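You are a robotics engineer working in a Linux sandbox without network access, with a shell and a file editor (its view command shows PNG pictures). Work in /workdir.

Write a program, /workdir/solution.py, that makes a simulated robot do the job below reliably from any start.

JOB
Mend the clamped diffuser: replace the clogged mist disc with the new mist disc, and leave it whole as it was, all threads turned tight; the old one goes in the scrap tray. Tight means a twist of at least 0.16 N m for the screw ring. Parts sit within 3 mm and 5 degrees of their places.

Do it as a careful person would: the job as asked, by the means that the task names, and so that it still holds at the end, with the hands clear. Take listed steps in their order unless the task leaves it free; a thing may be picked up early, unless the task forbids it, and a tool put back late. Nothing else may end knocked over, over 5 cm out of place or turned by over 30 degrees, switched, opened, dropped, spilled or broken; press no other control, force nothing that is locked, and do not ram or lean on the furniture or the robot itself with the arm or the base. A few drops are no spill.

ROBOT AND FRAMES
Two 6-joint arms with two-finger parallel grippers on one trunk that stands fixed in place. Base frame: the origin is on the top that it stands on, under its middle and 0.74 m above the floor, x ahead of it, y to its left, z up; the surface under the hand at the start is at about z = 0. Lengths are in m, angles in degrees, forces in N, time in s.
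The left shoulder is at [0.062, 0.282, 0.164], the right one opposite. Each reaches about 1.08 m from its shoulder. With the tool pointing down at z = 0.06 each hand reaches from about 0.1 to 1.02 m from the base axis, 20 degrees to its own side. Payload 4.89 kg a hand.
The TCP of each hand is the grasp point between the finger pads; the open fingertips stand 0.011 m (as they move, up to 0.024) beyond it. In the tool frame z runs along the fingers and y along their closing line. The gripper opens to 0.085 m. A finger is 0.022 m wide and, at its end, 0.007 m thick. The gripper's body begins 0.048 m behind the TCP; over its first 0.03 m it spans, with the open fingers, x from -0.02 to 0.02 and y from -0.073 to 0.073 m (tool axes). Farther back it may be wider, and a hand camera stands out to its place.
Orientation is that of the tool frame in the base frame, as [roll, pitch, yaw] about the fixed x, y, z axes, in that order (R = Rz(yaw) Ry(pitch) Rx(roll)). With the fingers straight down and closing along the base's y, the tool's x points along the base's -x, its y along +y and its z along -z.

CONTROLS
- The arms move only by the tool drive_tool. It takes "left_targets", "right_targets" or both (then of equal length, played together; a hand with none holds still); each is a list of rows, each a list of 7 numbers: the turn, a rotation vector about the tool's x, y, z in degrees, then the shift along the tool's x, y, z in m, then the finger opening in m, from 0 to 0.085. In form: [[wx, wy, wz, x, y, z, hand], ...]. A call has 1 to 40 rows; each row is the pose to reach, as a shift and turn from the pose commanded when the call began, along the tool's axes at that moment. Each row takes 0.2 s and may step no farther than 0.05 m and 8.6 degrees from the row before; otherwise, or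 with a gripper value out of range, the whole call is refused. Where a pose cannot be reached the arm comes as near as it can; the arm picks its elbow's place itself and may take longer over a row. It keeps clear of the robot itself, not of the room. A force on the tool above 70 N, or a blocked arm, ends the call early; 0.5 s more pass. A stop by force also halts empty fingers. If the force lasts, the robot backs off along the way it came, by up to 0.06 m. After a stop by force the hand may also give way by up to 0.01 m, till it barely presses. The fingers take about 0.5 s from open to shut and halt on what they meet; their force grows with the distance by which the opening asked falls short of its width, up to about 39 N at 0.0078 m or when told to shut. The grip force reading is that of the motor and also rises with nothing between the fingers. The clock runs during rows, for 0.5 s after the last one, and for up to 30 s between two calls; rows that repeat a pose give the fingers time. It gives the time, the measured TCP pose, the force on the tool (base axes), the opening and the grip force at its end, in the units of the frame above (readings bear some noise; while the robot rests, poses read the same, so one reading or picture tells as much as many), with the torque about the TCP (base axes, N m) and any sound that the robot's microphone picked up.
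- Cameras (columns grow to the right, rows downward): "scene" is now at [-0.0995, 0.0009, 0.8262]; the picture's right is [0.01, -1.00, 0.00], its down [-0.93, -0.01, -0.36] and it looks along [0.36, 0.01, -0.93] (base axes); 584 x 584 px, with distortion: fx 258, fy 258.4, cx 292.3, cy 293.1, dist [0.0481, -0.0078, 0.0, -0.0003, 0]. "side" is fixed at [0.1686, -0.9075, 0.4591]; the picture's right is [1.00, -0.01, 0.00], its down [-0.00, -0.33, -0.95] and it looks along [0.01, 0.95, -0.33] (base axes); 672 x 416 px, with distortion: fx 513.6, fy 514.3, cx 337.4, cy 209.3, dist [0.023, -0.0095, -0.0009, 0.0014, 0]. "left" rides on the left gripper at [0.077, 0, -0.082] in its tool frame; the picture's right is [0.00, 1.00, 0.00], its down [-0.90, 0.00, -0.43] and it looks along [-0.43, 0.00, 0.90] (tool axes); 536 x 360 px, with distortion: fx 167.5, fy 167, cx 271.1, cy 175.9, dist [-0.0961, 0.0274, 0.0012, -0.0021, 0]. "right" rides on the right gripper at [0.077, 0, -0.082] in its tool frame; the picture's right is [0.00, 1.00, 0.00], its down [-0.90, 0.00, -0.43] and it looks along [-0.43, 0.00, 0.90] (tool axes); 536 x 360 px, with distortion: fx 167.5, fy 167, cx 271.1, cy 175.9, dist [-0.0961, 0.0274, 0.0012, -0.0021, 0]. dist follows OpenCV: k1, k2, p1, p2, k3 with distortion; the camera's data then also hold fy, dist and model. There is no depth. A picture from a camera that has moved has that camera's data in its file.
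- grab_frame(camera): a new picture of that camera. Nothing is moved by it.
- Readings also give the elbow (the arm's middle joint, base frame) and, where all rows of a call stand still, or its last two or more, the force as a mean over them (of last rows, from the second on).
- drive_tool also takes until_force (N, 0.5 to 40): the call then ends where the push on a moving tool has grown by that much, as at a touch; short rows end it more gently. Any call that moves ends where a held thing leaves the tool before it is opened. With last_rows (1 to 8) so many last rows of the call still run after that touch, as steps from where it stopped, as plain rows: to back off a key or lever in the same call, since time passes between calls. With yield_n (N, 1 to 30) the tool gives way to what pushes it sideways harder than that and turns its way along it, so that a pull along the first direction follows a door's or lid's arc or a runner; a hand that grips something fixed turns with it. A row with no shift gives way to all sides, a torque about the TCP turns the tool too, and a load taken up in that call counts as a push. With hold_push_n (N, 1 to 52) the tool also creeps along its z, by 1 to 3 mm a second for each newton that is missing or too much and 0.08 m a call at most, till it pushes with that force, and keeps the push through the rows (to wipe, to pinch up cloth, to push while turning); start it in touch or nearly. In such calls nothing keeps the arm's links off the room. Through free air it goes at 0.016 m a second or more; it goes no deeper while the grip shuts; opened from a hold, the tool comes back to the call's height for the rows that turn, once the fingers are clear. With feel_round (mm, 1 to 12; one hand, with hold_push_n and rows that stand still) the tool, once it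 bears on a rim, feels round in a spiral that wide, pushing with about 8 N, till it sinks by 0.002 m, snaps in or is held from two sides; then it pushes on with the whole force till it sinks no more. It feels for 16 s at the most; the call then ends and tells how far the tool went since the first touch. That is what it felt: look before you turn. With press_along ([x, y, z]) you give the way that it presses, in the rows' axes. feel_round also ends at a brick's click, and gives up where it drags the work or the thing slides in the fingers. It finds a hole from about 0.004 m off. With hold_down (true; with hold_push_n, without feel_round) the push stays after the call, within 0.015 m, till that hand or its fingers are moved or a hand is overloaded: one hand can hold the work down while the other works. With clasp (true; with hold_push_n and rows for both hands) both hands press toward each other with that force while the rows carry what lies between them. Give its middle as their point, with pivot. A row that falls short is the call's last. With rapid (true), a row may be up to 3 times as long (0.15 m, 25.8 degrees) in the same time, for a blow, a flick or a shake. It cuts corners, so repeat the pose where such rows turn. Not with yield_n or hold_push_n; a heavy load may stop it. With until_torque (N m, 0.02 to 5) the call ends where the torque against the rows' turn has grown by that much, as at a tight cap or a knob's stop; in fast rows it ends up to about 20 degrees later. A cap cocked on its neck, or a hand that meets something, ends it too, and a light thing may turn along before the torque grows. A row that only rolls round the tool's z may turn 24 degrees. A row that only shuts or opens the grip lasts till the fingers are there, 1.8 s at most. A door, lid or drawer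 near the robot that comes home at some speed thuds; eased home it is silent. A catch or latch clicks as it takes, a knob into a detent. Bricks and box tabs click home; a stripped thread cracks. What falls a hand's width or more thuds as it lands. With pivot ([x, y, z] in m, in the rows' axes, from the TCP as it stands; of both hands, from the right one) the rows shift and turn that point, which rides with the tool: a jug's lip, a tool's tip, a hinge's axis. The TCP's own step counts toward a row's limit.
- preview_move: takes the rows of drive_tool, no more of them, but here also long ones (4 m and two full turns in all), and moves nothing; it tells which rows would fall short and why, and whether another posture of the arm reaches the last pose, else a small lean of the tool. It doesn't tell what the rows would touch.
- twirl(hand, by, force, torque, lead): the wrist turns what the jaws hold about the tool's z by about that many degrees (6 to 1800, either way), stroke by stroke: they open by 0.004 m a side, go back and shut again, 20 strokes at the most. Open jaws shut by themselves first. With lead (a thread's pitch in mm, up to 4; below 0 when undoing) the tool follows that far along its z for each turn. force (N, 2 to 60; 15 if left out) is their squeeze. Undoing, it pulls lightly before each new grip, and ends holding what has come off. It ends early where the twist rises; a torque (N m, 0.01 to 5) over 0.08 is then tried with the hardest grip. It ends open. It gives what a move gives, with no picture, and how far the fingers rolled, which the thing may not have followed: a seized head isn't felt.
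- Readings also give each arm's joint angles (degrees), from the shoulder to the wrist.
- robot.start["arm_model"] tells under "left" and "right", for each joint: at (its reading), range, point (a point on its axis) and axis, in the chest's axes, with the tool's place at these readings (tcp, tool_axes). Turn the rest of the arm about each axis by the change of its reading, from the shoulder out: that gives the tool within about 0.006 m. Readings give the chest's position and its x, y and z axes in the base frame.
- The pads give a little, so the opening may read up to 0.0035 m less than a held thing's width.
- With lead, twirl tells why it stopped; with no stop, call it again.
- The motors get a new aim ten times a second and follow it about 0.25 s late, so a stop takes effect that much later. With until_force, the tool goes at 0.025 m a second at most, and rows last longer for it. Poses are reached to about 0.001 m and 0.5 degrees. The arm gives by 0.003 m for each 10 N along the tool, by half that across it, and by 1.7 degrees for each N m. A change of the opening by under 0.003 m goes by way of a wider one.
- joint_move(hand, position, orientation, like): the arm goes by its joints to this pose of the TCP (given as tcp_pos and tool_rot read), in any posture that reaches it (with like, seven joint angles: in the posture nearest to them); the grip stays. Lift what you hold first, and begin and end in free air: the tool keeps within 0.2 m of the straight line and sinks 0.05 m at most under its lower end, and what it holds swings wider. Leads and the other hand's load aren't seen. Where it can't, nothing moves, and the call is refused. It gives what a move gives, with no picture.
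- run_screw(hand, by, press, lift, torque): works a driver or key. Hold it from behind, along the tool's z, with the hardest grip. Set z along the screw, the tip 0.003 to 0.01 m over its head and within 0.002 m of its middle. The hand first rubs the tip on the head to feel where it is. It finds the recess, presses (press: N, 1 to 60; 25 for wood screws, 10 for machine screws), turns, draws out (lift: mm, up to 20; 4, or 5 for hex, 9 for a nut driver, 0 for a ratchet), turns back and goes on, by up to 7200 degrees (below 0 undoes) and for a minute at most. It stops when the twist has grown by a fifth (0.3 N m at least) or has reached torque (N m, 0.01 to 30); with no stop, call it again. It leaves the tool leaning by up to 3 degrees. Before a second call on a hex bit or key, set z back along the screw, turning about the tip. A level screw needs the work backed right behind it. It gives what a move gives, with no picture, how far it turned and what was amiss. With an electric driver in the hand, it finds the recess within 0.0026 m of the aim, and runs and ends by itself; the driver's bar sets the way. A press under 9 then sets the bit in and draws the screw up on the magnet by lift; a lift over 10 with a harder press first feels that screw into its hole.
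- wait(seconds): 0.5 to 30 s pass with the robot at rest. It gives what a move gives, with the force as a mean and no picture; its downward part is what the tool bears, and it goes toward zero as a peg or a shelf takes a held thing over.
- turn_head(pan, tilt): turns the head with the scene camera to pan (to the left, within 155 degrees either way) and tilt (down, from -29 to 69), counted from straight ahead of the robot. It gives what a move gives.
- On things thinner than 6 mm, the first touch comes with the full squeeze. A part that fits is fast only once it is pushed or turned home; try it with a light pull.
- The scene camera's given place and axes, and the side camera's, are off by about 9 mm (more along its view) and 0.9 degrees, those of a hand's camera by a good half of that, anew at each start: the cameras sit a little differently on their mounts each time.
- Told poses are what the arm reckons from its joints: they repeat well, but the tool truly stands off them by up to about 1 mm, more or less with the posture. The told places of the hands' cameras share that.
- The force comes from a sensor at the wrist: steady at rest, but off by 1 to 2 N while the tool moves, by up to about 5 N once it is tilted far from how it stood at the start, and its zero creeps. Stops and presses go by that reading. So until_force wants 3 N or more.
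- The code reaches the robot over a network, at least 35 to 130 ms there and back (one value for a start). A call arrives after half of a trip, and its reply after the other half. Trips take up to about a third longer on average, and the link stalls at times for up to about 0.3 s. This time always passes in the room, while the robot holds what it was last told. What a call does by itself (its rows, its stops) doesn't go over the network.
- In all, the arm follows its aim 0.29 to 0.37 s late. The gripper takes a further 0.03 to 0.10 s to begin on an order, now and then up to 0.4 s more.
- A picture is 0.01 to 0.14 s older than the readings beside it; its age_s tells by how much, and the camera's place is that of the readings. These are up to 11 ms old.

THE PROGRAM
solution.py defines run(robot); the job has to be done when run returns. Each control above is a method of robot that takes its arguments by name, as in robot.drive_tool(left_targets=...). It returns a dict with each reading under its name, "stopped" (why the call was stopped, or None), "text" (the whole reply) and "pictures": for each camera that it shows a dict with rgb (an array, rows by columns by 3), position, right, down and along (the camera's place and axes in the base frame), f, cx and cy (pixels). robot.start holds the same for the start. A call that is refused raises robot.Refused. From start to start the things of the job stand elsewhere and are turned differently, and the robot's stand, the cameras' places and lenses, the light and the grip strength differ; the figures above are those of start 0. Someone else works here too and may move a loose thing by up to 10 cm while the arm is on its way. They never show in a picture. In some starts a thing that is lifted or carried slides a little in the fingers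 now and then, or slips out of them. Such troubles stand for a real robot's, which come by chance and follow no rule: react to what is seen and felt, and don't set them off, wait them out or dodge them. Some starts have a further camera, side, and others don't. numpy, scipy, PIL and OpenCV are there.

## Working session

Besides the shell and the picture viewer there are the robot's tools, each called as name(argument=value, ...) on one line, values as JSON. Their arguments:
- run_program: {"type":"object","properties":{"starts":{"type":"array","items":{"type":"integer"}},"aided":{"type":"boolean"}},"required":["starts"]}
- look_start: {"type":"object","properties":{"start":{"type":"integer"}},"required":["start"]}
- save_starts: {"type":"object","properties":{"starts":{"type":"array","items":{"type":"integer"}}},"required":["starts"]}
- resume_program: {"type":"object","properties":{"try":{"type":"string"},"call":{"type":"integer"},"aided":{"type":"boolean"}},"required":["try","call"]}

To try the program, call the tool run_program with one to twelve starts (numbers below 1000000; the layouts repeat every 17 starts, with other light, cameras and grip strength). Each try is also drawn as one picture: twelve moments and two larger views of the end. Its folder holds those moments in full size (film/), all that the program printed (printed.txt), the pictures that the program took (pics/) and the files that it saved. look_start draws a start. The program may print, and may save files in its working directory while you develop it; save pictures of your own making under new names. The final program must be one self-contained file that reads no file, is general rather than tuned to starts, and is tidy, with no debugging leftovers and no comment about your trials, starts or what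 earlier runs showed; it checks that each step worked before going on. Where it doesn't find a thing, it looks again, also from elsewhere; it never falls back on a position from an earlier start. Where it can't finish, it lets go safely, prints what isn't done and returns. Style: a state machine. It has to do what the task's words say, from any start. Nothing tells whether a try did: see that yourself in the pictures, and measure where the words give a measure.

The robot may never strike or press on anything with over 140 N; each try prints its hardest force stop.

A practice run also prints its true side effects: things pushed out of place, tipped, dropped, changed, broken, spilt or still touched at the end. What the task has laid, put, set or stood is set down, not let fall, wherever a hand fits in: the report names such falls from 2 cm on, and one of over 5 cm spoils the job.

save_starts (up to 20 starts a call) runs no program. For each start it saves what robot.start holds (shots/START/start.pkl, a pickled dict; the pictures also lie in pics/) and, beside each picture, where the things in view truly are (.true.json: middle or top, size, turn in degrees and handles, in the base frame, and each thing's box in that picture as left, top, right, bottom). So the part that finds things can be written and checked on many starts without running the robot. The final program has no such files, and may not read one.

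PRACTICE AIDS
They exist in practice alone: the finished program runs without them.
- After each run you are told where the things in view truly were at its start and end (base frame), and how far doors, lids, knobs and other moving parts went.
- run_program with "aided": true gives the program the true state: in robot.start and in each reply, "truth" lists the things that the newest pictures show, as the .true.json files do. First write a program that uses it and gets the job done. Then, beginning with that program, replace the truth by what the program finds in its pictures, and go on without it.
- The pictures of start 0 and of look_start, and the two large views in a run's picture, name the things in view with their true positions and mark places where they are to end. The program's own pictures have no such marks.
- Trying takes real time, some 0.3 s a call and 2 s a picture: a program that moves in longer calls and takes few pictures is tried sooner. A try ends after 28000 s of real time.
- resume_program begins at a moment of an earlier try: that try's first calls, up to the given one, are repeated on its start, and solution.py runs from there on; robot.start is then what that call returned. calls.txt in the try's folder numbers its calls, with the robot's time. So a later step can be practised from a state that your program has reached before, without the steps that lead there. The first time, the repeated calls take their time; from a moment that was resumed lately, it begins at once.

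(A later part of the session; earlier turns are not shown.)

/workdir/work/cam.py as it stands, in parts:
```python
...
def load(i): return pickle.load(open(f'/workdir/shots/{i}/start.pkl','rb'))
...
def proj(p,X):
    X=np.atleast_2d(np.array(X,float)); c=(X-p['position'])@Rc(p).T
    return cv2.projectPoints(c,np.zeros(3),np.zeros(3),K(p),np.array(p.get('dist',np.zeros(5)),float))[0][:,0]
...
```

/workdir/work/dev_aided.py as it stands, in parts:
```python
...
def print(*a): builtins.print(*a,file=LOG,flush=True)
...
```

View /workdir/work/v.png

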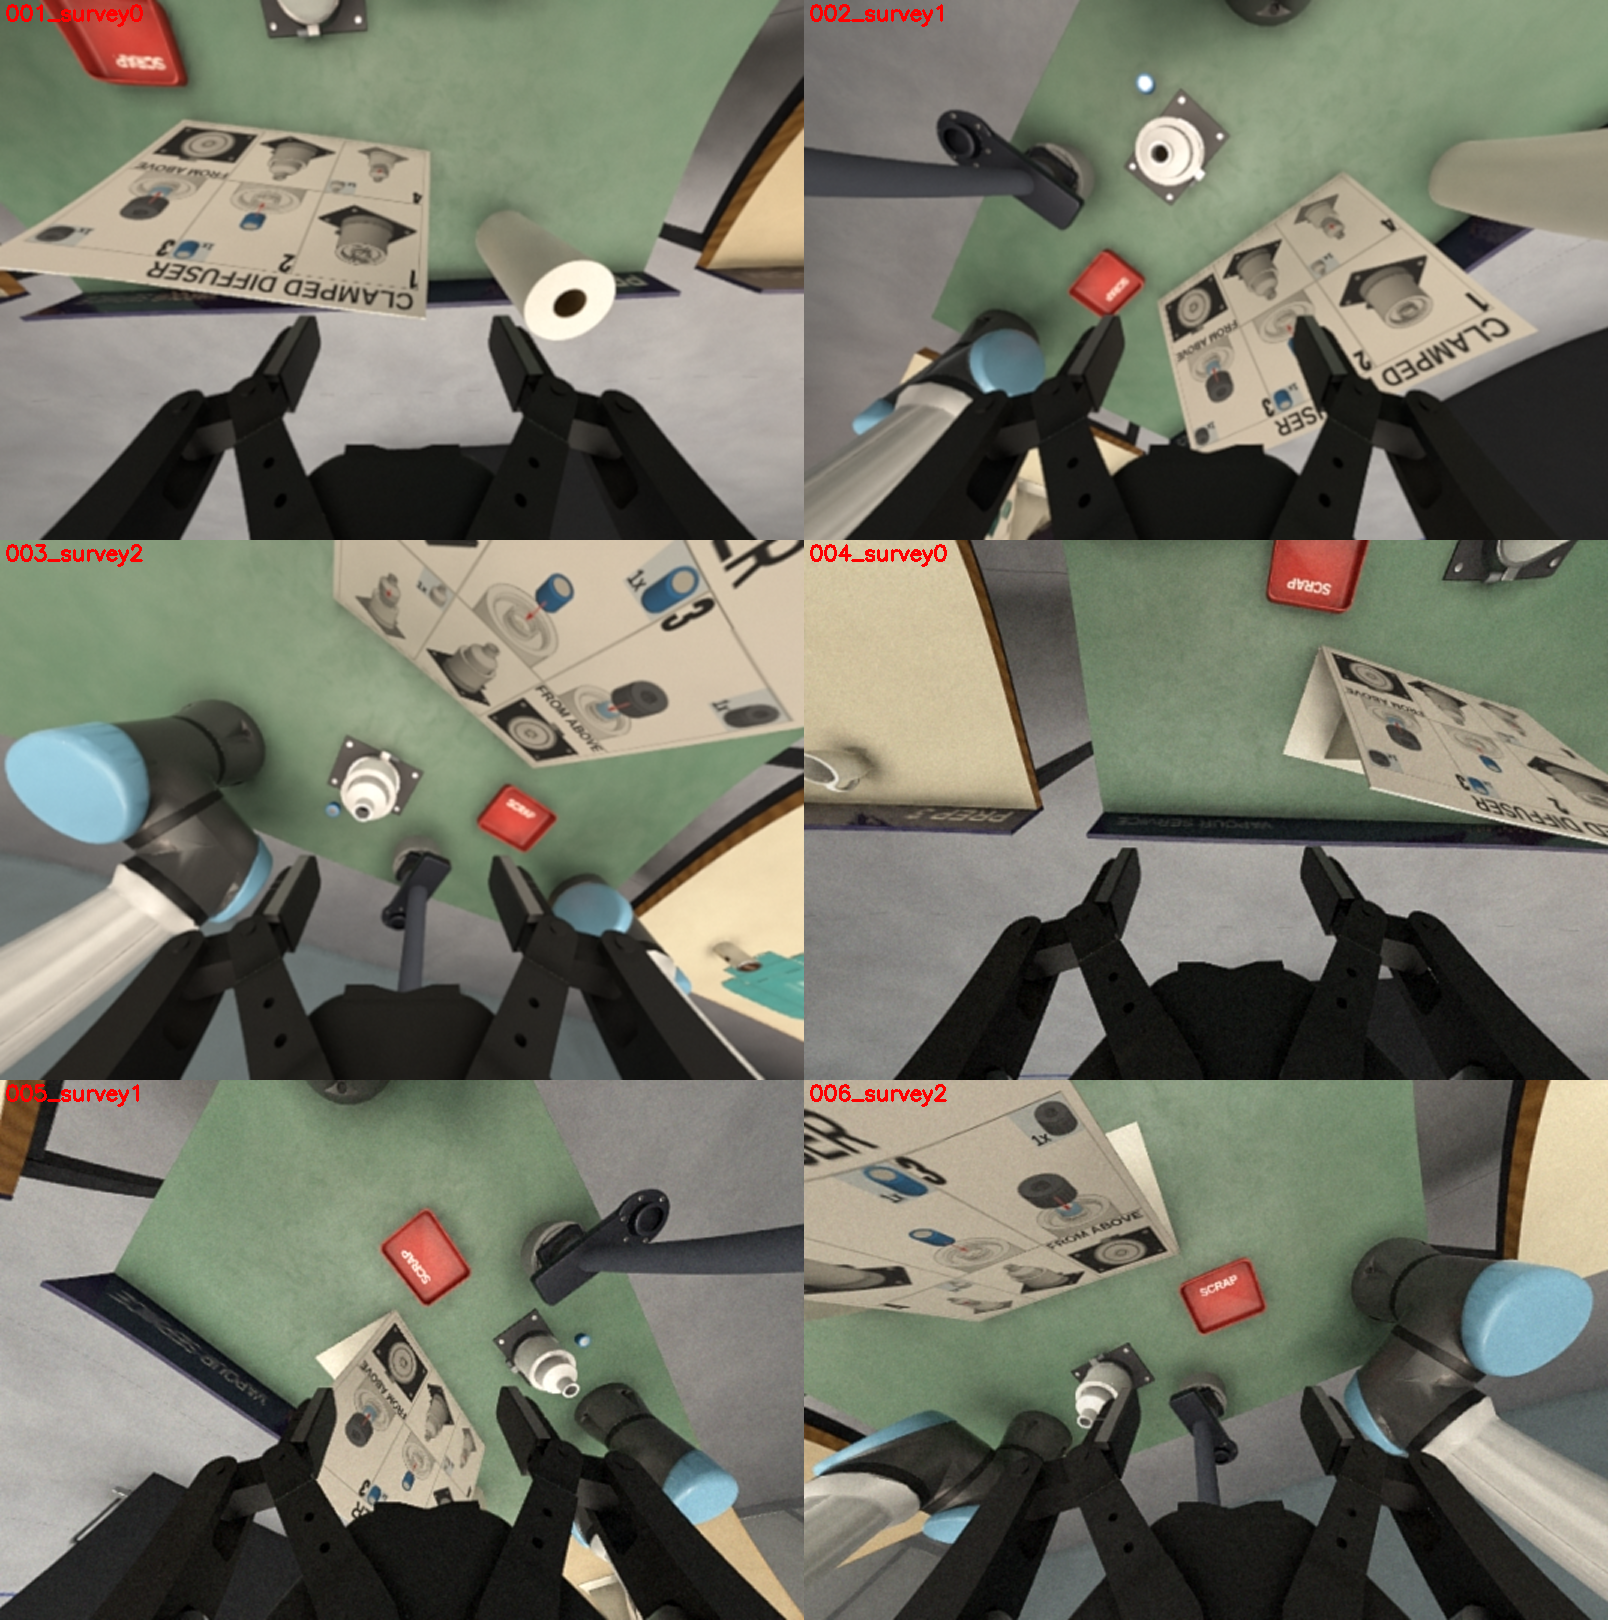

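View /workdir/work/v2.png

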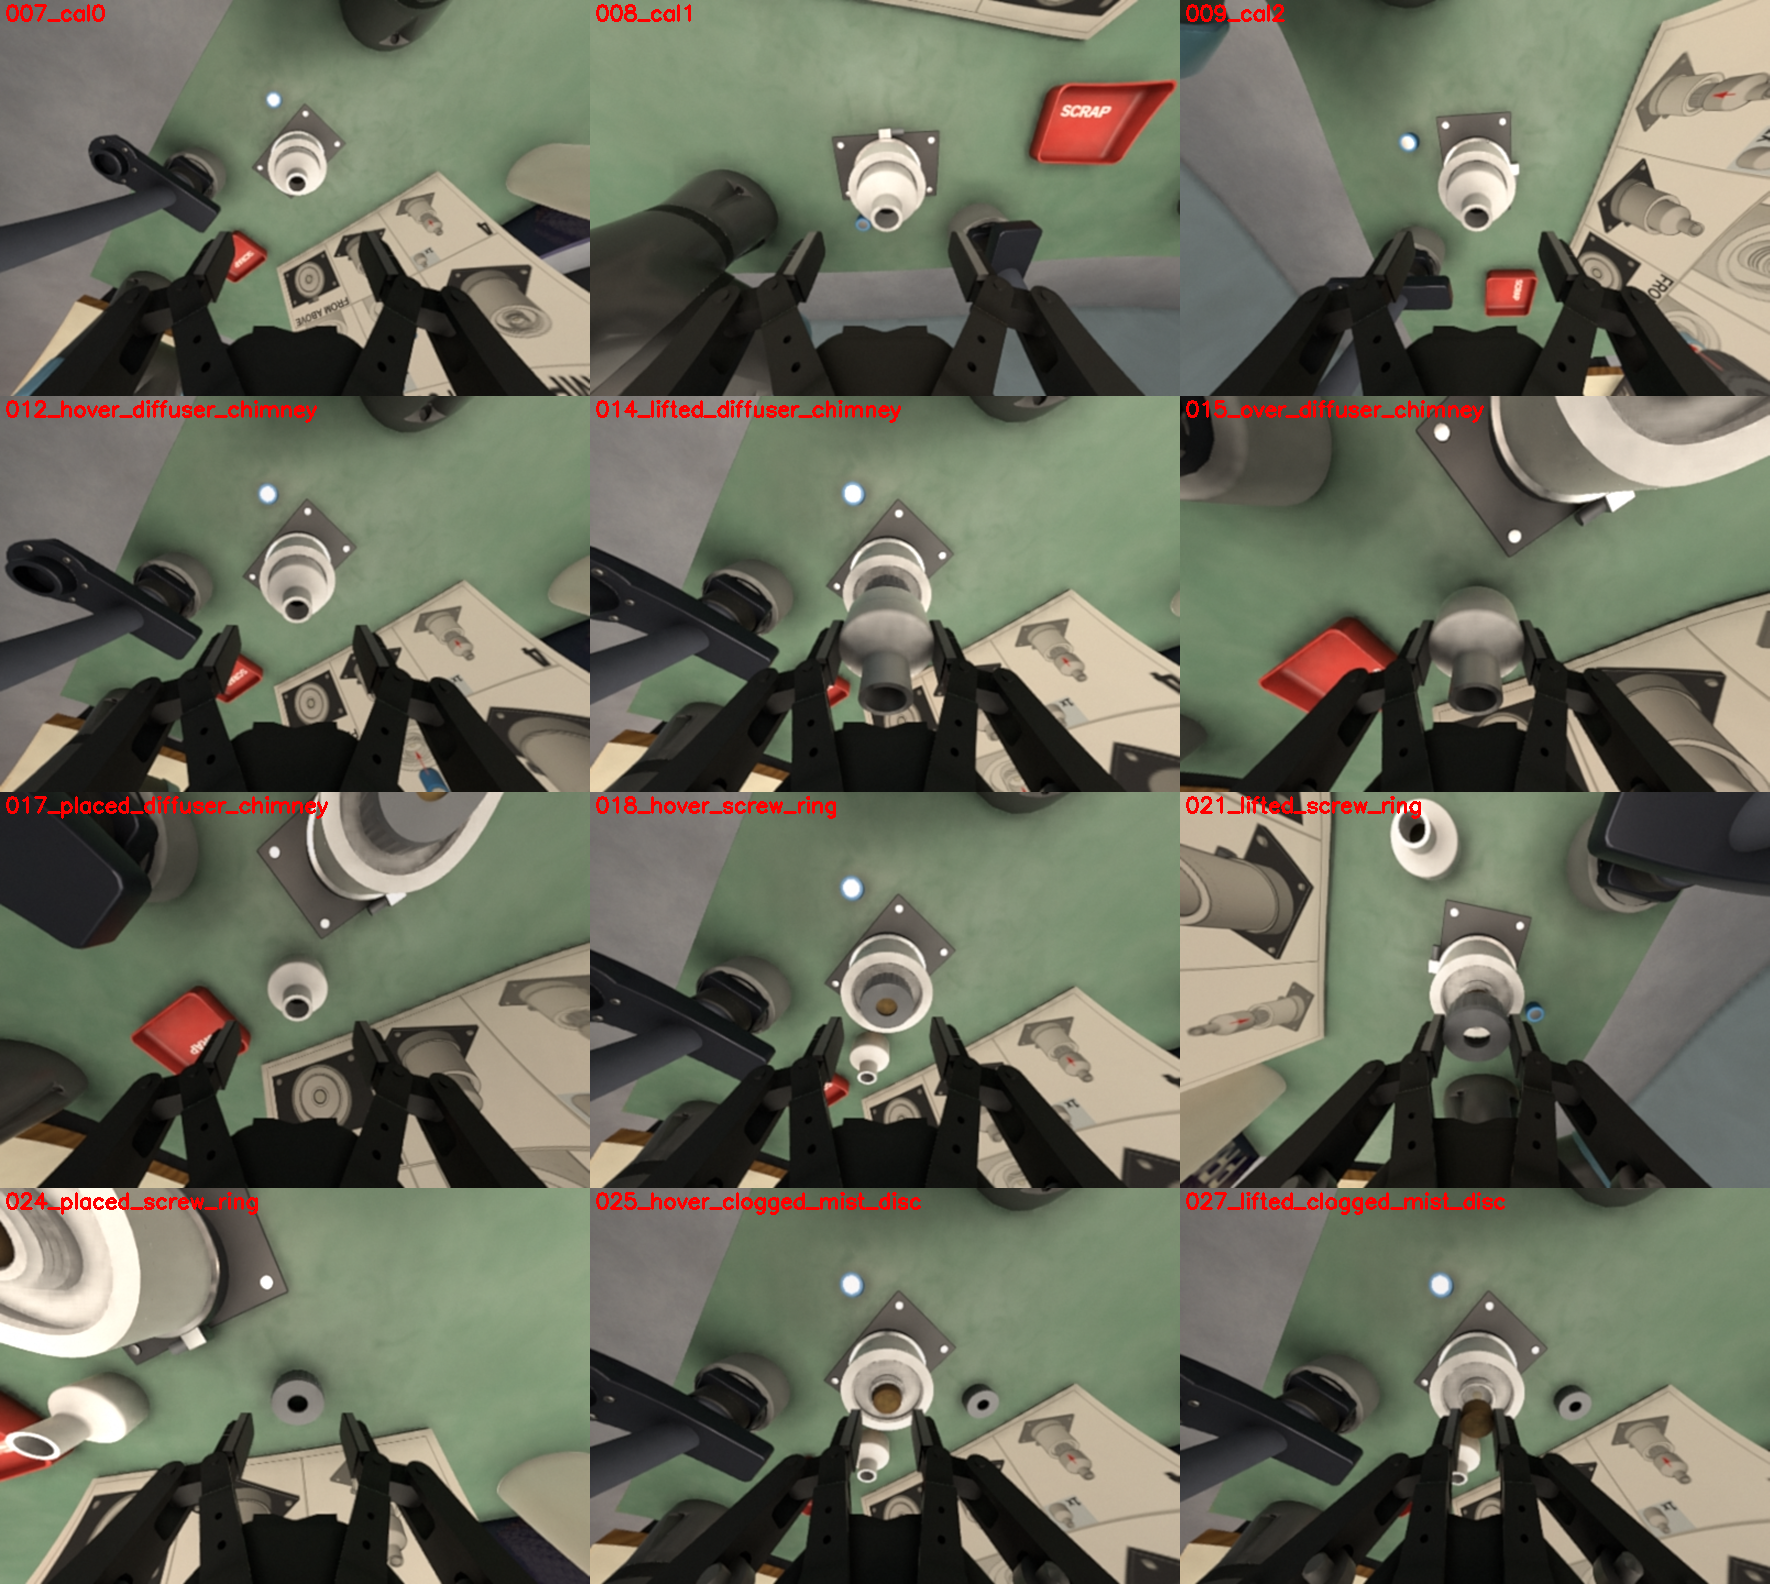

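save_starts(starts=[17,18,19,20,21,22,23,24,25,26,27,28])

```text
shots/17: start.pkl, pics/000_scene.true.json, pics/000_right.true.json, pics/000_left.true.json, pics/000_side.true.json
shots/18: start.pkl, pics/000_scene.true.json, pics/000_right.true.json, pics/000_left.true.json, pics/000_side.true.json
shots/19: start.pkl, pics/000_scene.true.json, pics/000_right.true.json, pics/000_left.true.json, pics/000_side.true.json
shots/20: start.pkl, pics/000_scene.true.json, pics/000_right.true.json, pics/000_left.true.json, pics/000_side.true.json
shots/21: start.pkl, pics/000_scene.true.json, pics/000_right.true.json, pics/000_left.true.json, pics/000_side.true.json
shots/22: start.pkl, pics/000_scene.true.json, pics/000_right.true.json, pics/000_left.true.json, pics/000_side.true.json
shots/23: start.pkl, pics/000_scene.true.json, pics/000_right.true.json, pics/000_left.true.json, pics/000_side.true.json
shots/24: start.pkl, pics/000_scene.true.json, pics/000_right.true.json, pics/000_left.true.json, pics/000_side.true.json
shots/25: start.pkl, pics/000_scene.true.json, pics/000_right.true.json, pics/000_left.true.json, pics/000_side.true.json
shots/26: start.pkl, pics/000_scene.true.json, pics/000_right.true.json, pics/000_left.true.json, pics/000_side.true.json
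shots/27: start.pkl, pics/000_scene.true.json, pics/000_right.true.json, pics/000_left.true.json, pics/000_side.true.json
shots/28: start.pkl, pics/000_scene.true.json, pics/000_right.true.json, pics/000_left.true.json, pics/000_side.true.json
```

```bash
cd /workdir/work; grep -n "twirl" ../runs/010_start6/calls.txt | cut -c1-220; python3 -c "
from cam import *
s=load(0); print(s['arm_model']['left']); print({k:(v if k!='rgb' else v.shape) for k,v in s['pictures']['left'].items()})"; grep -A3 "^twirl" ../runs/010_start6/log.txt | cut -c1-250
```

```text
54:54 181.6 s twirl
55:55 199.8 s twirl
129:129 406.6 s twirl
130:130 431.7 s twirl
{'at': [-1.0, -4.56, 0.0, 85.25, 80.74, 89.98, -1.0], 'range': [[-170.0, 170.0], [-95.0, 112.0], [0.0, 0.0], [2.0, 164.0], [-66.0, 273.0], [-170.0, 170.0], [-175.0, 175.0]], 'point': [[0.06, 0.42, 0.0], [0.0624, 0.282, 0.0], [0.0624, 0.282, 0.0], [0.0263, 0.4124, 0.4237], [0.4131, 0.4192, 0.4871], [0.4153, 0.2922, 0.4871], [0.5154, 0.2939, 0.3872]], 'axis': [[0.0, 0.0, -1.0], [-0.0174, 0.9998, 0.0], [0.0, 0.0, 0.0], [-0.0174, 0.9998, 0.0], [0.0174, -0.9998, 0.0], [0.9998, 0.0174, 0.0009], [-0.0009, 0.0004, 1.0]], 'slides': [False, False, False, False, False, False, False], 'tcp': [0.5155, 0.2938, 0.2452], 'tool_axes': [[-1.0, 0.0, -0.0009], [0.0, 1.0, -0.0004], [0.0009, -0.0004, -1.0]]}
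{'position': array([0.4388, 0.2936, 0.4902]), 'right': array([ 4.e-04,  1.e+00, -1.e-03]), 'down': array([0.9017, 0.    , 0.4324]), 'along': array([ 0.4324, -0.001 , -0.9017]), 'f': 167.5, 'cx': 271.1, 'cy': 175.9, 'fy': 167.0, 'dist': array([-0.0961,  0.0274,  0.0012, -0.0021,  0.    ]), 'model': 'radial', 'age_s': 0.022, 'rgb': (360, 536, 3)}
twirl [-930.0, 6] left t 181.6 [  0.1201   0.051    0.1137 150.8   ] F [0.0, 0.2, 0.8] M [-0.01, 0.02, -0.01] o 0.0677 g 0.0 
twirl [-180.0, 2] left t 199.8 [  0.12     0.051    0.1198 151.    ] F [-0.2, -0.1, -0.5] M [0.03, 0.0, -0.01] o 0.0456 g 29.6 it has come off its thread and is still held
   in hand off [ 1.1  0.4 18.8] tilt 1 o 0.0456
   in hand lifted_screw_ring [ 0.7  0.  18.4] tilt 1 o 0.0456
spot (0.103, array([ 0.19      , -0.07124356]), np.float64(-30.0), np.float64(0.03026012399611713))
--
twirl [990.0, 7] left t 406.6 [   0.1207    0.0505    0.1089 -149.8   ] F [0.7, -0.6, 0.1] M [0.08, 0.12, 0.0] o 0.0677 g 0.0 
None
twirl [104.0, 3] left t 431.7 [  0.1202   0.051    0.109  -15.9   ] F [0.4, -0.5, 0.5] M [0.06, 0.07, -0.01] o 0.068 g 0.0 the twist at the wrist rose to the torque asked for
the twist at the wrist rose to the torque asked for
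   CHANGED screw ring [0.12  0.05  0.096] [0.12 0.05 0.09] 0 at placed_screw_ring None
   placed [0.12, 0.05, 0.09] 0
```

```bash
cd /workdir; cat > solution.py <<'E'
import numpy as np
def run(robot):
    def show(tag,r):
        print(tag,r.get('fingers rolled'),r['left_joint angles'][6],r['left_tcp_pos'][2],r['left_moment'],r['left_opening'],r['stopped'],[l for l in r['text'].split('\n') if 'ound' in l or 'crack' in l])
    for tq in (0.22,0.22,0.3,0.4,0.55,0.75,1.0):
        r=robot.twirl(hand='left',by=360,force=25,lead=2,torque=tq); show(tq,r)
        if 'crack' in r['text']: print(r['text'][:600]); break
E
cd work; python3 -c "
from cam import *
ims=[]
for i in range(17,29):
    s=load(i); ims.append(np.hstack([cv2.resize(s['pictures'][c]['rgb'][:,:,::-1],(268,180)) for c in ('left','right')]))
cv2.imwrite('v.png',np.vstack([np.hstack(ims[i:i+3]) for i in range(0,12,3)]))"
```

```text
(no output)
```

resume_program(try="010_start6", call=129)

```text
start 6: the program ran to its end; ended at 564 s after 7 calls; force stops 0; side effects: none; picture: runs/012_start6/film.png
truly, at the start (base frame, m): mist disc middle [0.221, 0.249, 0.009], turned -121.0 degrees; screw ring middle [0.12, 0.05, 0.09], turned -90.0 degrees; diffuser chimney middle [0.12, 0.05, 0.108], turned -90.0 degrees; clogged mist disc middle [0.12, 0.05, 0.089], turned -90.0 degrees; scrap tray top [0.17, -0.23, 0.004], turned -94.0 degrees; kitchen roll middle [0.51, 0.36, 0.115], turned -50.0 degrees; leaflet middle [0.387, -0.033, 0.133], turned -80.0 degrees
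truly, at the end (base frame, m): mist disc middle [0.12, 0.05, 0.089], turned -120.0 degrees; diffuser chimney middle [0.012, 0.14, 0.032], turned -41.0 degrees; clogged mist disc middle [0.171, -0.23, 0.013], turned -39.0 degrees; scrap tray top [0.17, -0.23, 0.004], turned -94.0 degrees; leaflet middle [0.387, -0.033, 0.133], turned -80.0 degrees; scrap tray middle [0.17, -0.23, 0.013], turned -94.0 degrees; bean tin middle [0.1, -1.07, 0.025], turned -82.0 degrees
0.22 104.0 -15.9 0.1089 [0.06, 0.07, -0.01] 0.068 the twist at the wrist rose to the torque asked for []
0.22 0.0 -16.0 0.1094 [0.09, 0.07, 0.0] 0.068 the twist at the wrist rose to the torque asked for []
0.3 6.0 -29.6 0.1098 [0.06, -0.01, 0.01] 0.0683 the twist at the wrist rose to the torque asked for []
0.4 0.0 -35.6 0.1102 [0.06, 0.0, 0.0] 0.0677 the twist at the wrist rose to the torque asked for []
0.55 26.0 -63.1 0.1102 [-0.05, 0.15, 0.01] 0.0677 the twist at the wrist rose to the torque asked for []
0.75 330.0 126.4 0.1114 [0.01, 0.07, -0.01] 0.068 the twist at the wrist rose to the torque asked for []
1.0 360.0 -52.8 0.1109 [0.05, 0.11, 0.0] 0.068 None []
```

View /workdir/work/v.png

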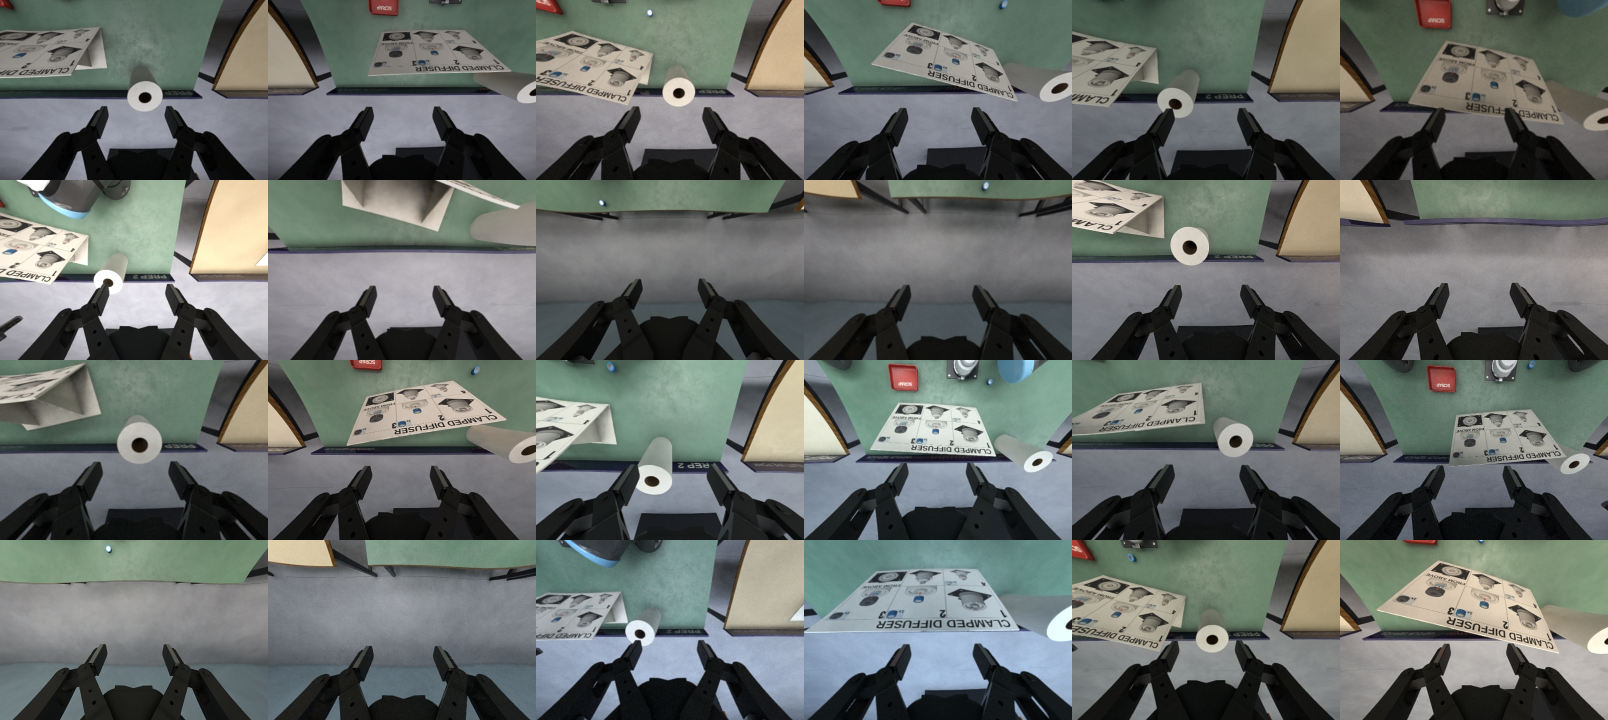

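```bash
cd /workdir/work; cat > data.py <<'E'
import glob,pickle,os,numpy as np,cv2
RUNS=sorted(glob.glob('/workdir/runs/010_*')+glob.glob('/workdir/runs/008_*'),key=lambda r:int(r.split('start')[1]))
def files(run,pat): return sorted(glob.glob(f'{run}/*_{pat}.pkl'))
def P(f): return pickle.load(open(f,'rb'))
def tr(d,name):
    for t in d['truth']:
        if t['name']==name and ('centre' in t or name=='scrap tray'): return np.array(t.get('centre',t.get('top')))
def first(run,name):
    for f in files(run,'*'):
        t=tr(P(f),name)
        if t is not None: return t
E
cat > col.py <<'E'
from data import *; from cam import proj
np.set_printoptions(precision=2,suppress=True,linewidth=200)
def lc(px): px=np.log(px.astype(float)+4); return np.stack([px[...,0]-px[...,1],px[...,2]-px[...,1]],-1)
for run in RUNS[::2]:
    X=first(run,'diffuser chimney'); o=[]
    for side in ('left','right'):
        T=[];B=[];S=[];W=[]
        for f in files(run,'*'):
            d=P(f)
            if d['side']!=side: continue
            im=cv2.GaussianBlur(d['pic']['rgb'],(0,0),1); c=lc(im); m=(c[...,0]<-0.13)&(c[...,1]<0.03)&(c[...,1]>-0.5)&(im[...,1]>50)
            if m.mean()<0.1: continue
            T.append(np.median(c[m],0)); B.append(np.median(im[m][:,1])); S.append(np.percentile(abs(c[m]-T[-1]),95,axis=0))
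            if 'cal1' in f:
                uv=proj(d['pic'],X+[0,0,0.01])[0].round().astype(int); W.append(c[uv[1]-8,uv[0]]-T[-1])
        print(run[-7:],side,len(T),np.mean(T,0),np.std(T,0),'spread',np.mean(S,0),'bright',np.min(B),np.max(B),W)
E
python3 col.py
```

```text
_start1 left 40 [-0.19 -0.16] [0.01 0.01] spread [0.06 0.04] bright 107.0 144.0 [array([0.2 , 0.13])]
_start1 right 14 [-0.18 -0.18] [0. 0.] spread [0.05 0.03] bright 113.0 153.0 []
_start3 left 40 [-0.15 -0.21] [0.01 0.  ] spread [0.03 0.02] bright 89.0 121.0 [array([0.2 , 0.14])]
_start3 right 14 [-0.15 -0.15] [0. 0.] spread [0.04 0.02] bright 103.0 121.0 []
_start5 left 28 [-0.16 -0.17] [0.01 0.  ] spread [0.04 0.03] bright 86.0 117.0 [array([0.21, 0.13])]
_start5 right 10 [-0.17 -0.15] [0.01 0.  ] spread [0.04 0.03] bright 94.0 130.0 []
_start7 left 30 [-0.14 -0.2 ] [0. 0.] spread [0.02 0.02] bright 118.0 150.0 [array([0.22, 0.14])]
_start7 right 13 [-0.15 -0.17] [0. 0.] spread [0.03 0.02] bright 145.0 168.0 []
_start9 left 3 [-0.15 -0.16] [0. 0.] spread [0.03 0.02] bright 130.0 138.0 []
_start9 right 46 [-0.2  -0.14] [0.01 0.  ] spread [0.06 0.04] bright 87.0 143.0 [array([0.19, 0.12])]
start11 left 46 [-0.16 -0.11] [0. 0.] spread [0.04 0.02] bright 113.0 164.0 [array([0.19, 0.14])]
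start11 right 1 [-0.15 -0.18] [0. 0.] spread [0.03 0.02] bright 126.0 126.0 []
start13 left 40 [-0.16 -0.16] [0. 0.] spread [0.03 0.02] bright 112.0 150.0 [array([0.19, 0.12])]
start13 right 14 [-0.19 -0.13] [0. 0.] spread [0.05 0.03] bright 113.0 147.0 []
start15 left 40 [-0.17 -0.18] [0. 0.] spread [0.04 0.03] bright 103.0 145.0 [array([0.19, 0.13])]
start15 right 14 [-0.2  -0.15] [0.01 0.  ] spread [0.06 0.04] bright 106.0 128.0 []
```

```bash
cd /workdir/work; cat > col2.py <<'E'
from data import *; from cam import proj
np.set_printoptions(precision=2,suppress=True,linewidth=200)
def lc(px): px=np.log(px.astype(float)+6); return np.stack([px[...,0]-px[...,1],px[...,2]-px[...,1]],-1)
g=np.stack(np.meshgrid(np.arange(-0.05,0.3,0.005),np.arange(-0.35,0.35,0.005),[0.]),-1).reshape(-1,3)
rows=[]
for run in RUNS:
    X=first(run,'diffuser chimney'); out={}
    for side in ('left','right'):
        C=[]
        for f in files(run,'survey*'):
            d=P(f)
            if d['side']!=side: continue
            im=cv2.GaussianBlur(d['pic']['rgb'],(0,0),1); c=lc(im); uv=proj(d['pic'],g).round().astype(int)
            ok=(uv[:,0]>=0)&(uv[:,0]<536)&(uv[:,1]>=0)&(uv[:,1]<200); C.append(c[uv[ok,1],uv[ok,0]])
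        out[side]=np.median(np.concatenate(C),0)
    o={}
    for pat,name,offs in (('hover_mist_disc','mist disc',[('discside',0.012,0.0),('face',0,0.009)]),('placed_screw_ring','screw ring',[('ringtop',0.015,0.011),('ringside',0.023,0),('hole',0,0.011)]),('placed_diffuser_chimney','diffuser chimney',[('chside',0.03,-0.015),('bore',0,0.032)]),('hover_clogged_mist_disc','clogged mist disc',[('old',0,0.009)]),('survey1','scrap tray',[('tray',0.03,0)])):
        for f in files(run,pat)[:1]:
            d=P(f); c=tr(d,name)
            if c is None: continue
            im=cv2.GaussianBlur(d['pic']['rgb'],(0,0),0.8); w=d['pic']['position']-c; w[2]=0; w/=np.linalg.norm(w)
            for tag,r,dz in offs:
                uv=proj(d['pic'],c+r*w+[0,0,dz])[0].round().astype(int)
                if 0<=uv[0]<536 and 0<=uv[1]<360: o[tag]=np.r_[lc(im[uv[1],uv[0]])-out[d['side']],im[uv[1],uv[0]].mean()]
    print(run[-7:],out['left'],out['right'],' '.join(f'{k} {v[0]:.2f},{v[1]:.2f},{v[2]:.0f}' for k,v in o.items() if k not in('hole',)))
    if run[-2:] in('t1','t7','15'):
        row=[]
        for f in files(run,'survey1')[:1]+files(run,'cal2')+files(run,'placed_screw_ring')[:1]:
            d=P(f); c=lc(cv2.GaussianBlur(d['pic']['rgb'],(0,0),1))-out[d['side']]
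            row.append(cv2.applyColorMap(np.clip(np.linalg.norm(c,axis=-1)/0.3*255,0,255).astype(np.uint8),cv2.COLORMAP_JET))
        rows.append(np.hstack(row))
cv2.imwrite('v.png',np.vstack(rows))
E
python3 col2.py
```

```text
_start1 [-0.14 -0.13] [-0.12 -0.15] discside -0.02,-0.00,82 face -0.29,0.39,99 ringtop 0.12,0.15,96 ringside 0.05,0.06,38 chside 0.02,0.01,68 bore 0.16,0.10,39 old 0.33,-0.34,65 tray 1.08,0.03,104
_start2 [-0.11 -0.21] [-0.13 -0.21] discside -0.32,0.31,34 face 0.08,0.18,87 ringtop 0.15,0.16,133 ringside -0.02,0.01,53 chside 0.04,0.02,65 bore 0.17,0.13,46 old 0.37,-0.32,80 tray 1.06,0.04,121
_start3 [-0.11 -0.19] [-0.12 -0.14] discside -0.04,0.14,68 face 0.14,0.16,245 ringtop 0.15,0.17,84 ringside 0.09,0.13,48 chside 0.07,0.07,67 bore 0.15,0.13,186 old 0.28,-0.03,86 tray 1.18,-0.00,93
_start4 [-0.14 -0.15] [-0.08 -0.19] discside -0.49,0.35,35 face 0.15,0.11,187 ringtop 0.16,0.18,80 ringside 0.00,0.00,53 chside 0.05,0.05,79 bore 0.18,0.14,55 old 0.34,-0.31,80 tray 0.81,0.07,95
_start5 [-0.09 -0.14] [-0.12 -0.12] discside -0.13,0.18,57 face 0.13,0.12,253 ringtop 0.13,0.15,91 ringside -0.09,-0.05,20 chside 0.04,0.01,50 bore 0.15,0.08,30 old 0.34,-0.31,56 tray 1.02,0.02,99
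_start6 [-0.19 -0.11] [-0.19 -0.16] discside -0.59,0.38,37 face 0.17,0.11,227 ringtop 0.15,0.17,127 ringside 0.10,0.11,61 chside 0.04,0.06,86 bore 0.19,0.14,75 old 0.36,-0.31,91 tray 1.13,0.03,126
_start7 [-0.07 -0.16] [-0.1  -0.14] discside -0.06,-0.03,96 face 0.09,0.14,248 ringtop 0.13,0.13,105 ringside 0.00,0.06,35 chside 0.04,0.00,84 bore 0.16,0.11,49 old 0.34,-0.36,72 tray 1.08,0.03,120
_start8 [-0.14 -0.14] [-0.06 -0.18] discside -0.66,0.40,28 face 0.09,0.17,59 ringtop 0.11,0.12,90 ringside -0.02,-0.02,38 chside -0.01,-0.02,68 bore 0.17,0.11,29 old 0.34,-0.32,70 tray 1.11,0.03,103
_start9 [-0.11 -0.13] [-0.17 -0.12] discside -0.02,0.10,43 face 0.16,0.10,58 ringtop 0.16,0.16,81 ringside 0.01,0.00,37 chside 0.07,0.04,71 bore 0.15,0.09,39 old 0.36,-0.33,71 tray 0.72,0.07,127
start10 [-0.14 -0.12] [-0.11 -0.13] discside -0.29,0.22,24 face 0.15,0.09,82 ringtop 0.15,0.16,93 ringside -0.01,0.05,34 chside 0.04,0.02,73 bore 0.22,0.17,32 old 0.35,-0.32,58 tray 1.12,0.04,100
start11 [-0.13 -0.1 ] [-0.1  -0.16] discside -0.19,0.22,36 face 0.13,0.10,255 ringtop 0.13,0.15,102 ringside 0.01,0.10,30 chside 0.04,0.04,88 bore 0.16,0.13,54 old 0.36,-0.32,86 tray 1.12,0.04,127
start12 [-0.15 -0.15] [-0.14 -0.14] discside -0.48,0.37,44 face 0.14,0.10,213 ringtop 0.13,0.15,102 ringside -0.02,0.02,30 chside 0.04,0.01,79 bore 0.17,0.11,40 old 0.35,-0.32,64 tray 1.12,0.04,104
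start13 [-0.11 -0.13] [-0.15 -0.11] discside -0.49,0.32,33 face 0.13,0.10,156 ringtop 0.13,0.15,103 ringside 0.08,0.10,58 chside 0.03,0.03,70 bore 0.15,0.11,38 old 0.35,-0.31,89 tray 1.08,0.04,108
start14 [-0.17 -0.1 ] [-0.16 -0.1 ] discside -0.04,-0.01,87 face -0.35,0.42,117 ringtop 0.13,0.16,92 ringside 0.07,0.10,45 chside 0.01,0.04,67 bore 0.17,0.13,40 old 0.34,-0.31,80 tray 1.17,0.04,91
start15 [-0.13 -0.16] [-0.17 -0.13] discside -0.14,0.37,84 face 0.12,0.14,140 ringtop 0.14,0.17,92 ringside 0.10,0.14,49 chside 0.15,0.11,122 bore 0.16,0.10,58 old 0.36,-0.32,79 tray 1.18,0.04,103
start16 [-0.12 -0.17] [-0.12 -0.15] discside -0.03,0.08,55 face 0.12,0.17,255 ringtop 0.15,0.17,82 ringside 0.01,0.02,47 chside 0.03,0.03,72 bore 0.19,0.12,38 old 0.36,-0.31,78 tray 1.18,0.02,98
```

View /workdir/work/v.png

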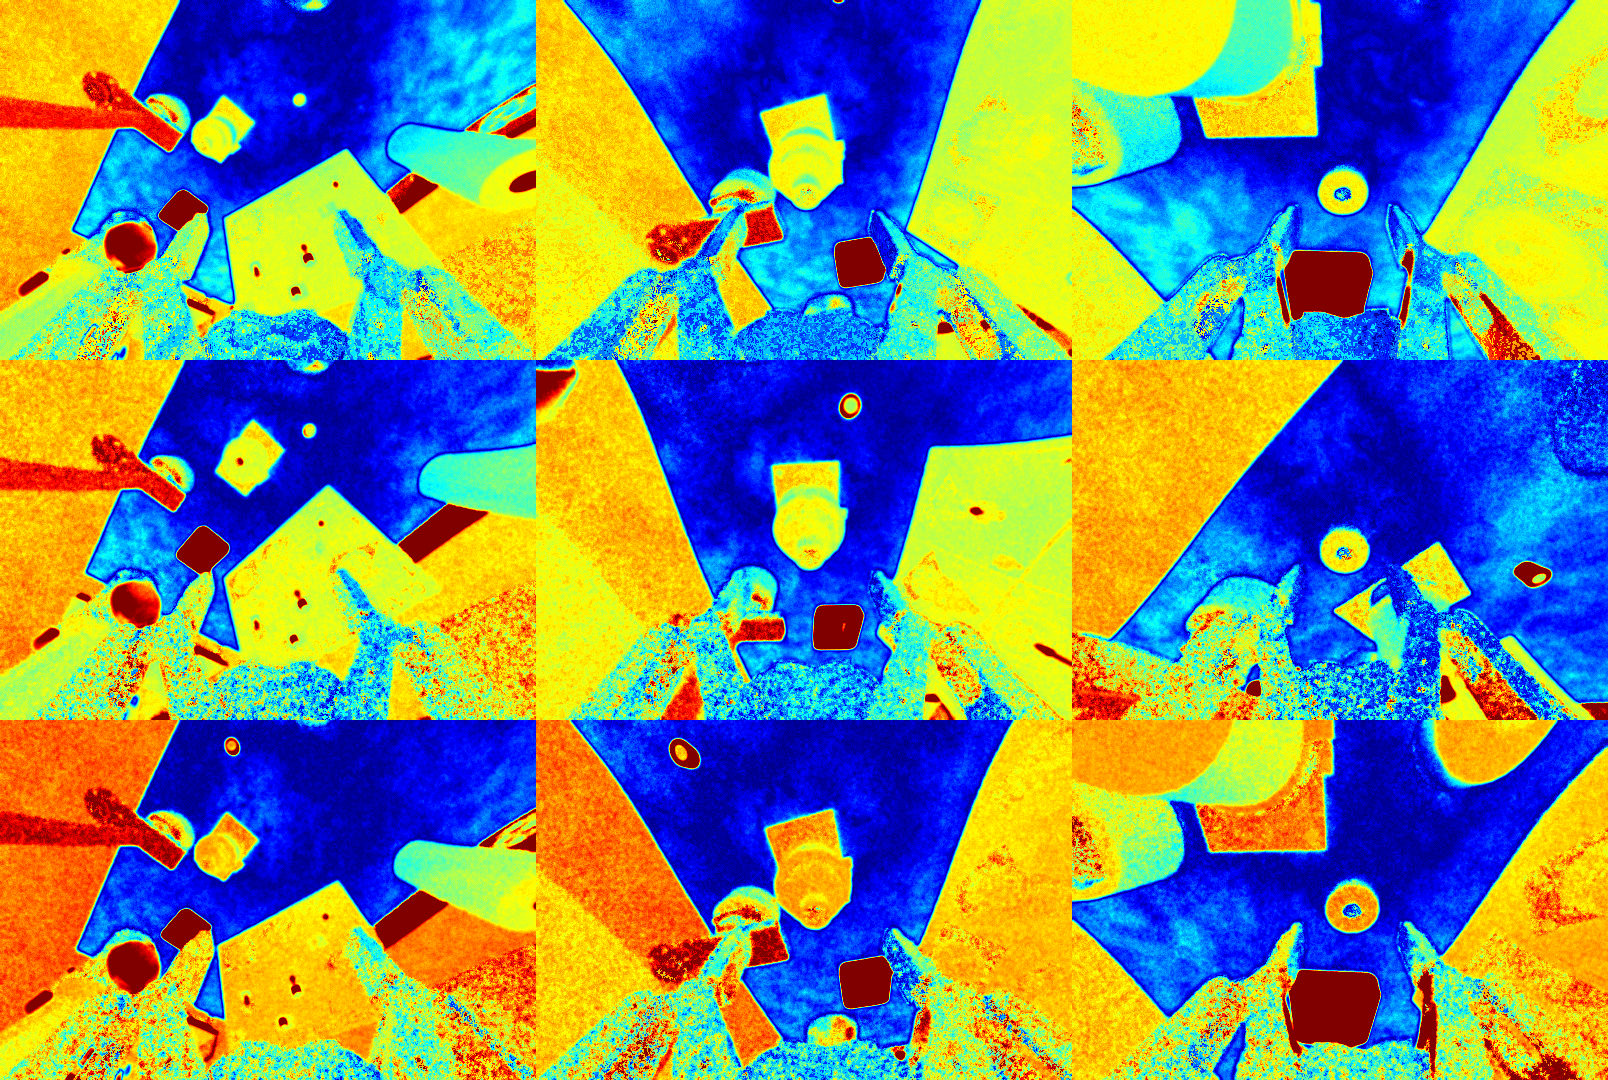

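```bash
cd /workdir/work; cat > zoom.py <<'E'
from data import *; import sys
def zoom(runs,items,out='v.png',box=(223,150,319,262),s=2.3):
    rows=[]
    for run in runs:
        row=[]
        for pat,k in items:
            fs=files(run,pat); im=P(fs[k])['pic']['rgb'][box[1]:box[3],box[0]:box[2],::-1]
            row.append(cv2.resize(im,None,fx=s,fy=s,interpolation=cv2.INTER_CUBIC))
        rows.append(np.hstack(row))
    cv2.imwrite(out,np.vstack(rows))
if __name__=='__main__':
    R=[r for r in RUNS if r[-2:] in('t2','t7','10')]
    zoom(R,[('hover_mist_disc',-1),('gripped_mist_disc',0),('over_mist_disc',0),('bare',0),('placed_mist_disc',0),('hover_screw_ring',-1),('gripped_screw_ring',-1),('over_screw_ring',-1)],'a.png',box=(223,140,319,270),s=2.3)
    zoom(R,[('placed_screw_ring',-1),('hover_screw_ring',0),('hover_clogged_mist_disc',0),('over_clogged_mist_disc',0),('placed_clogged_mist_disc',0),('hover_diffuser_chimney',-1),('placed_diffuser_chimney',-1),('over_diffuser_chimney',-1)],'b.png',box=(223,140,319,300),s=2.3)
    cv2.imwrite('v.png',np.vstack([cv2.imread('a.png'),cv2.imread('b.png')]))
E
python3 zoom.py
```

```text
(no output)
```

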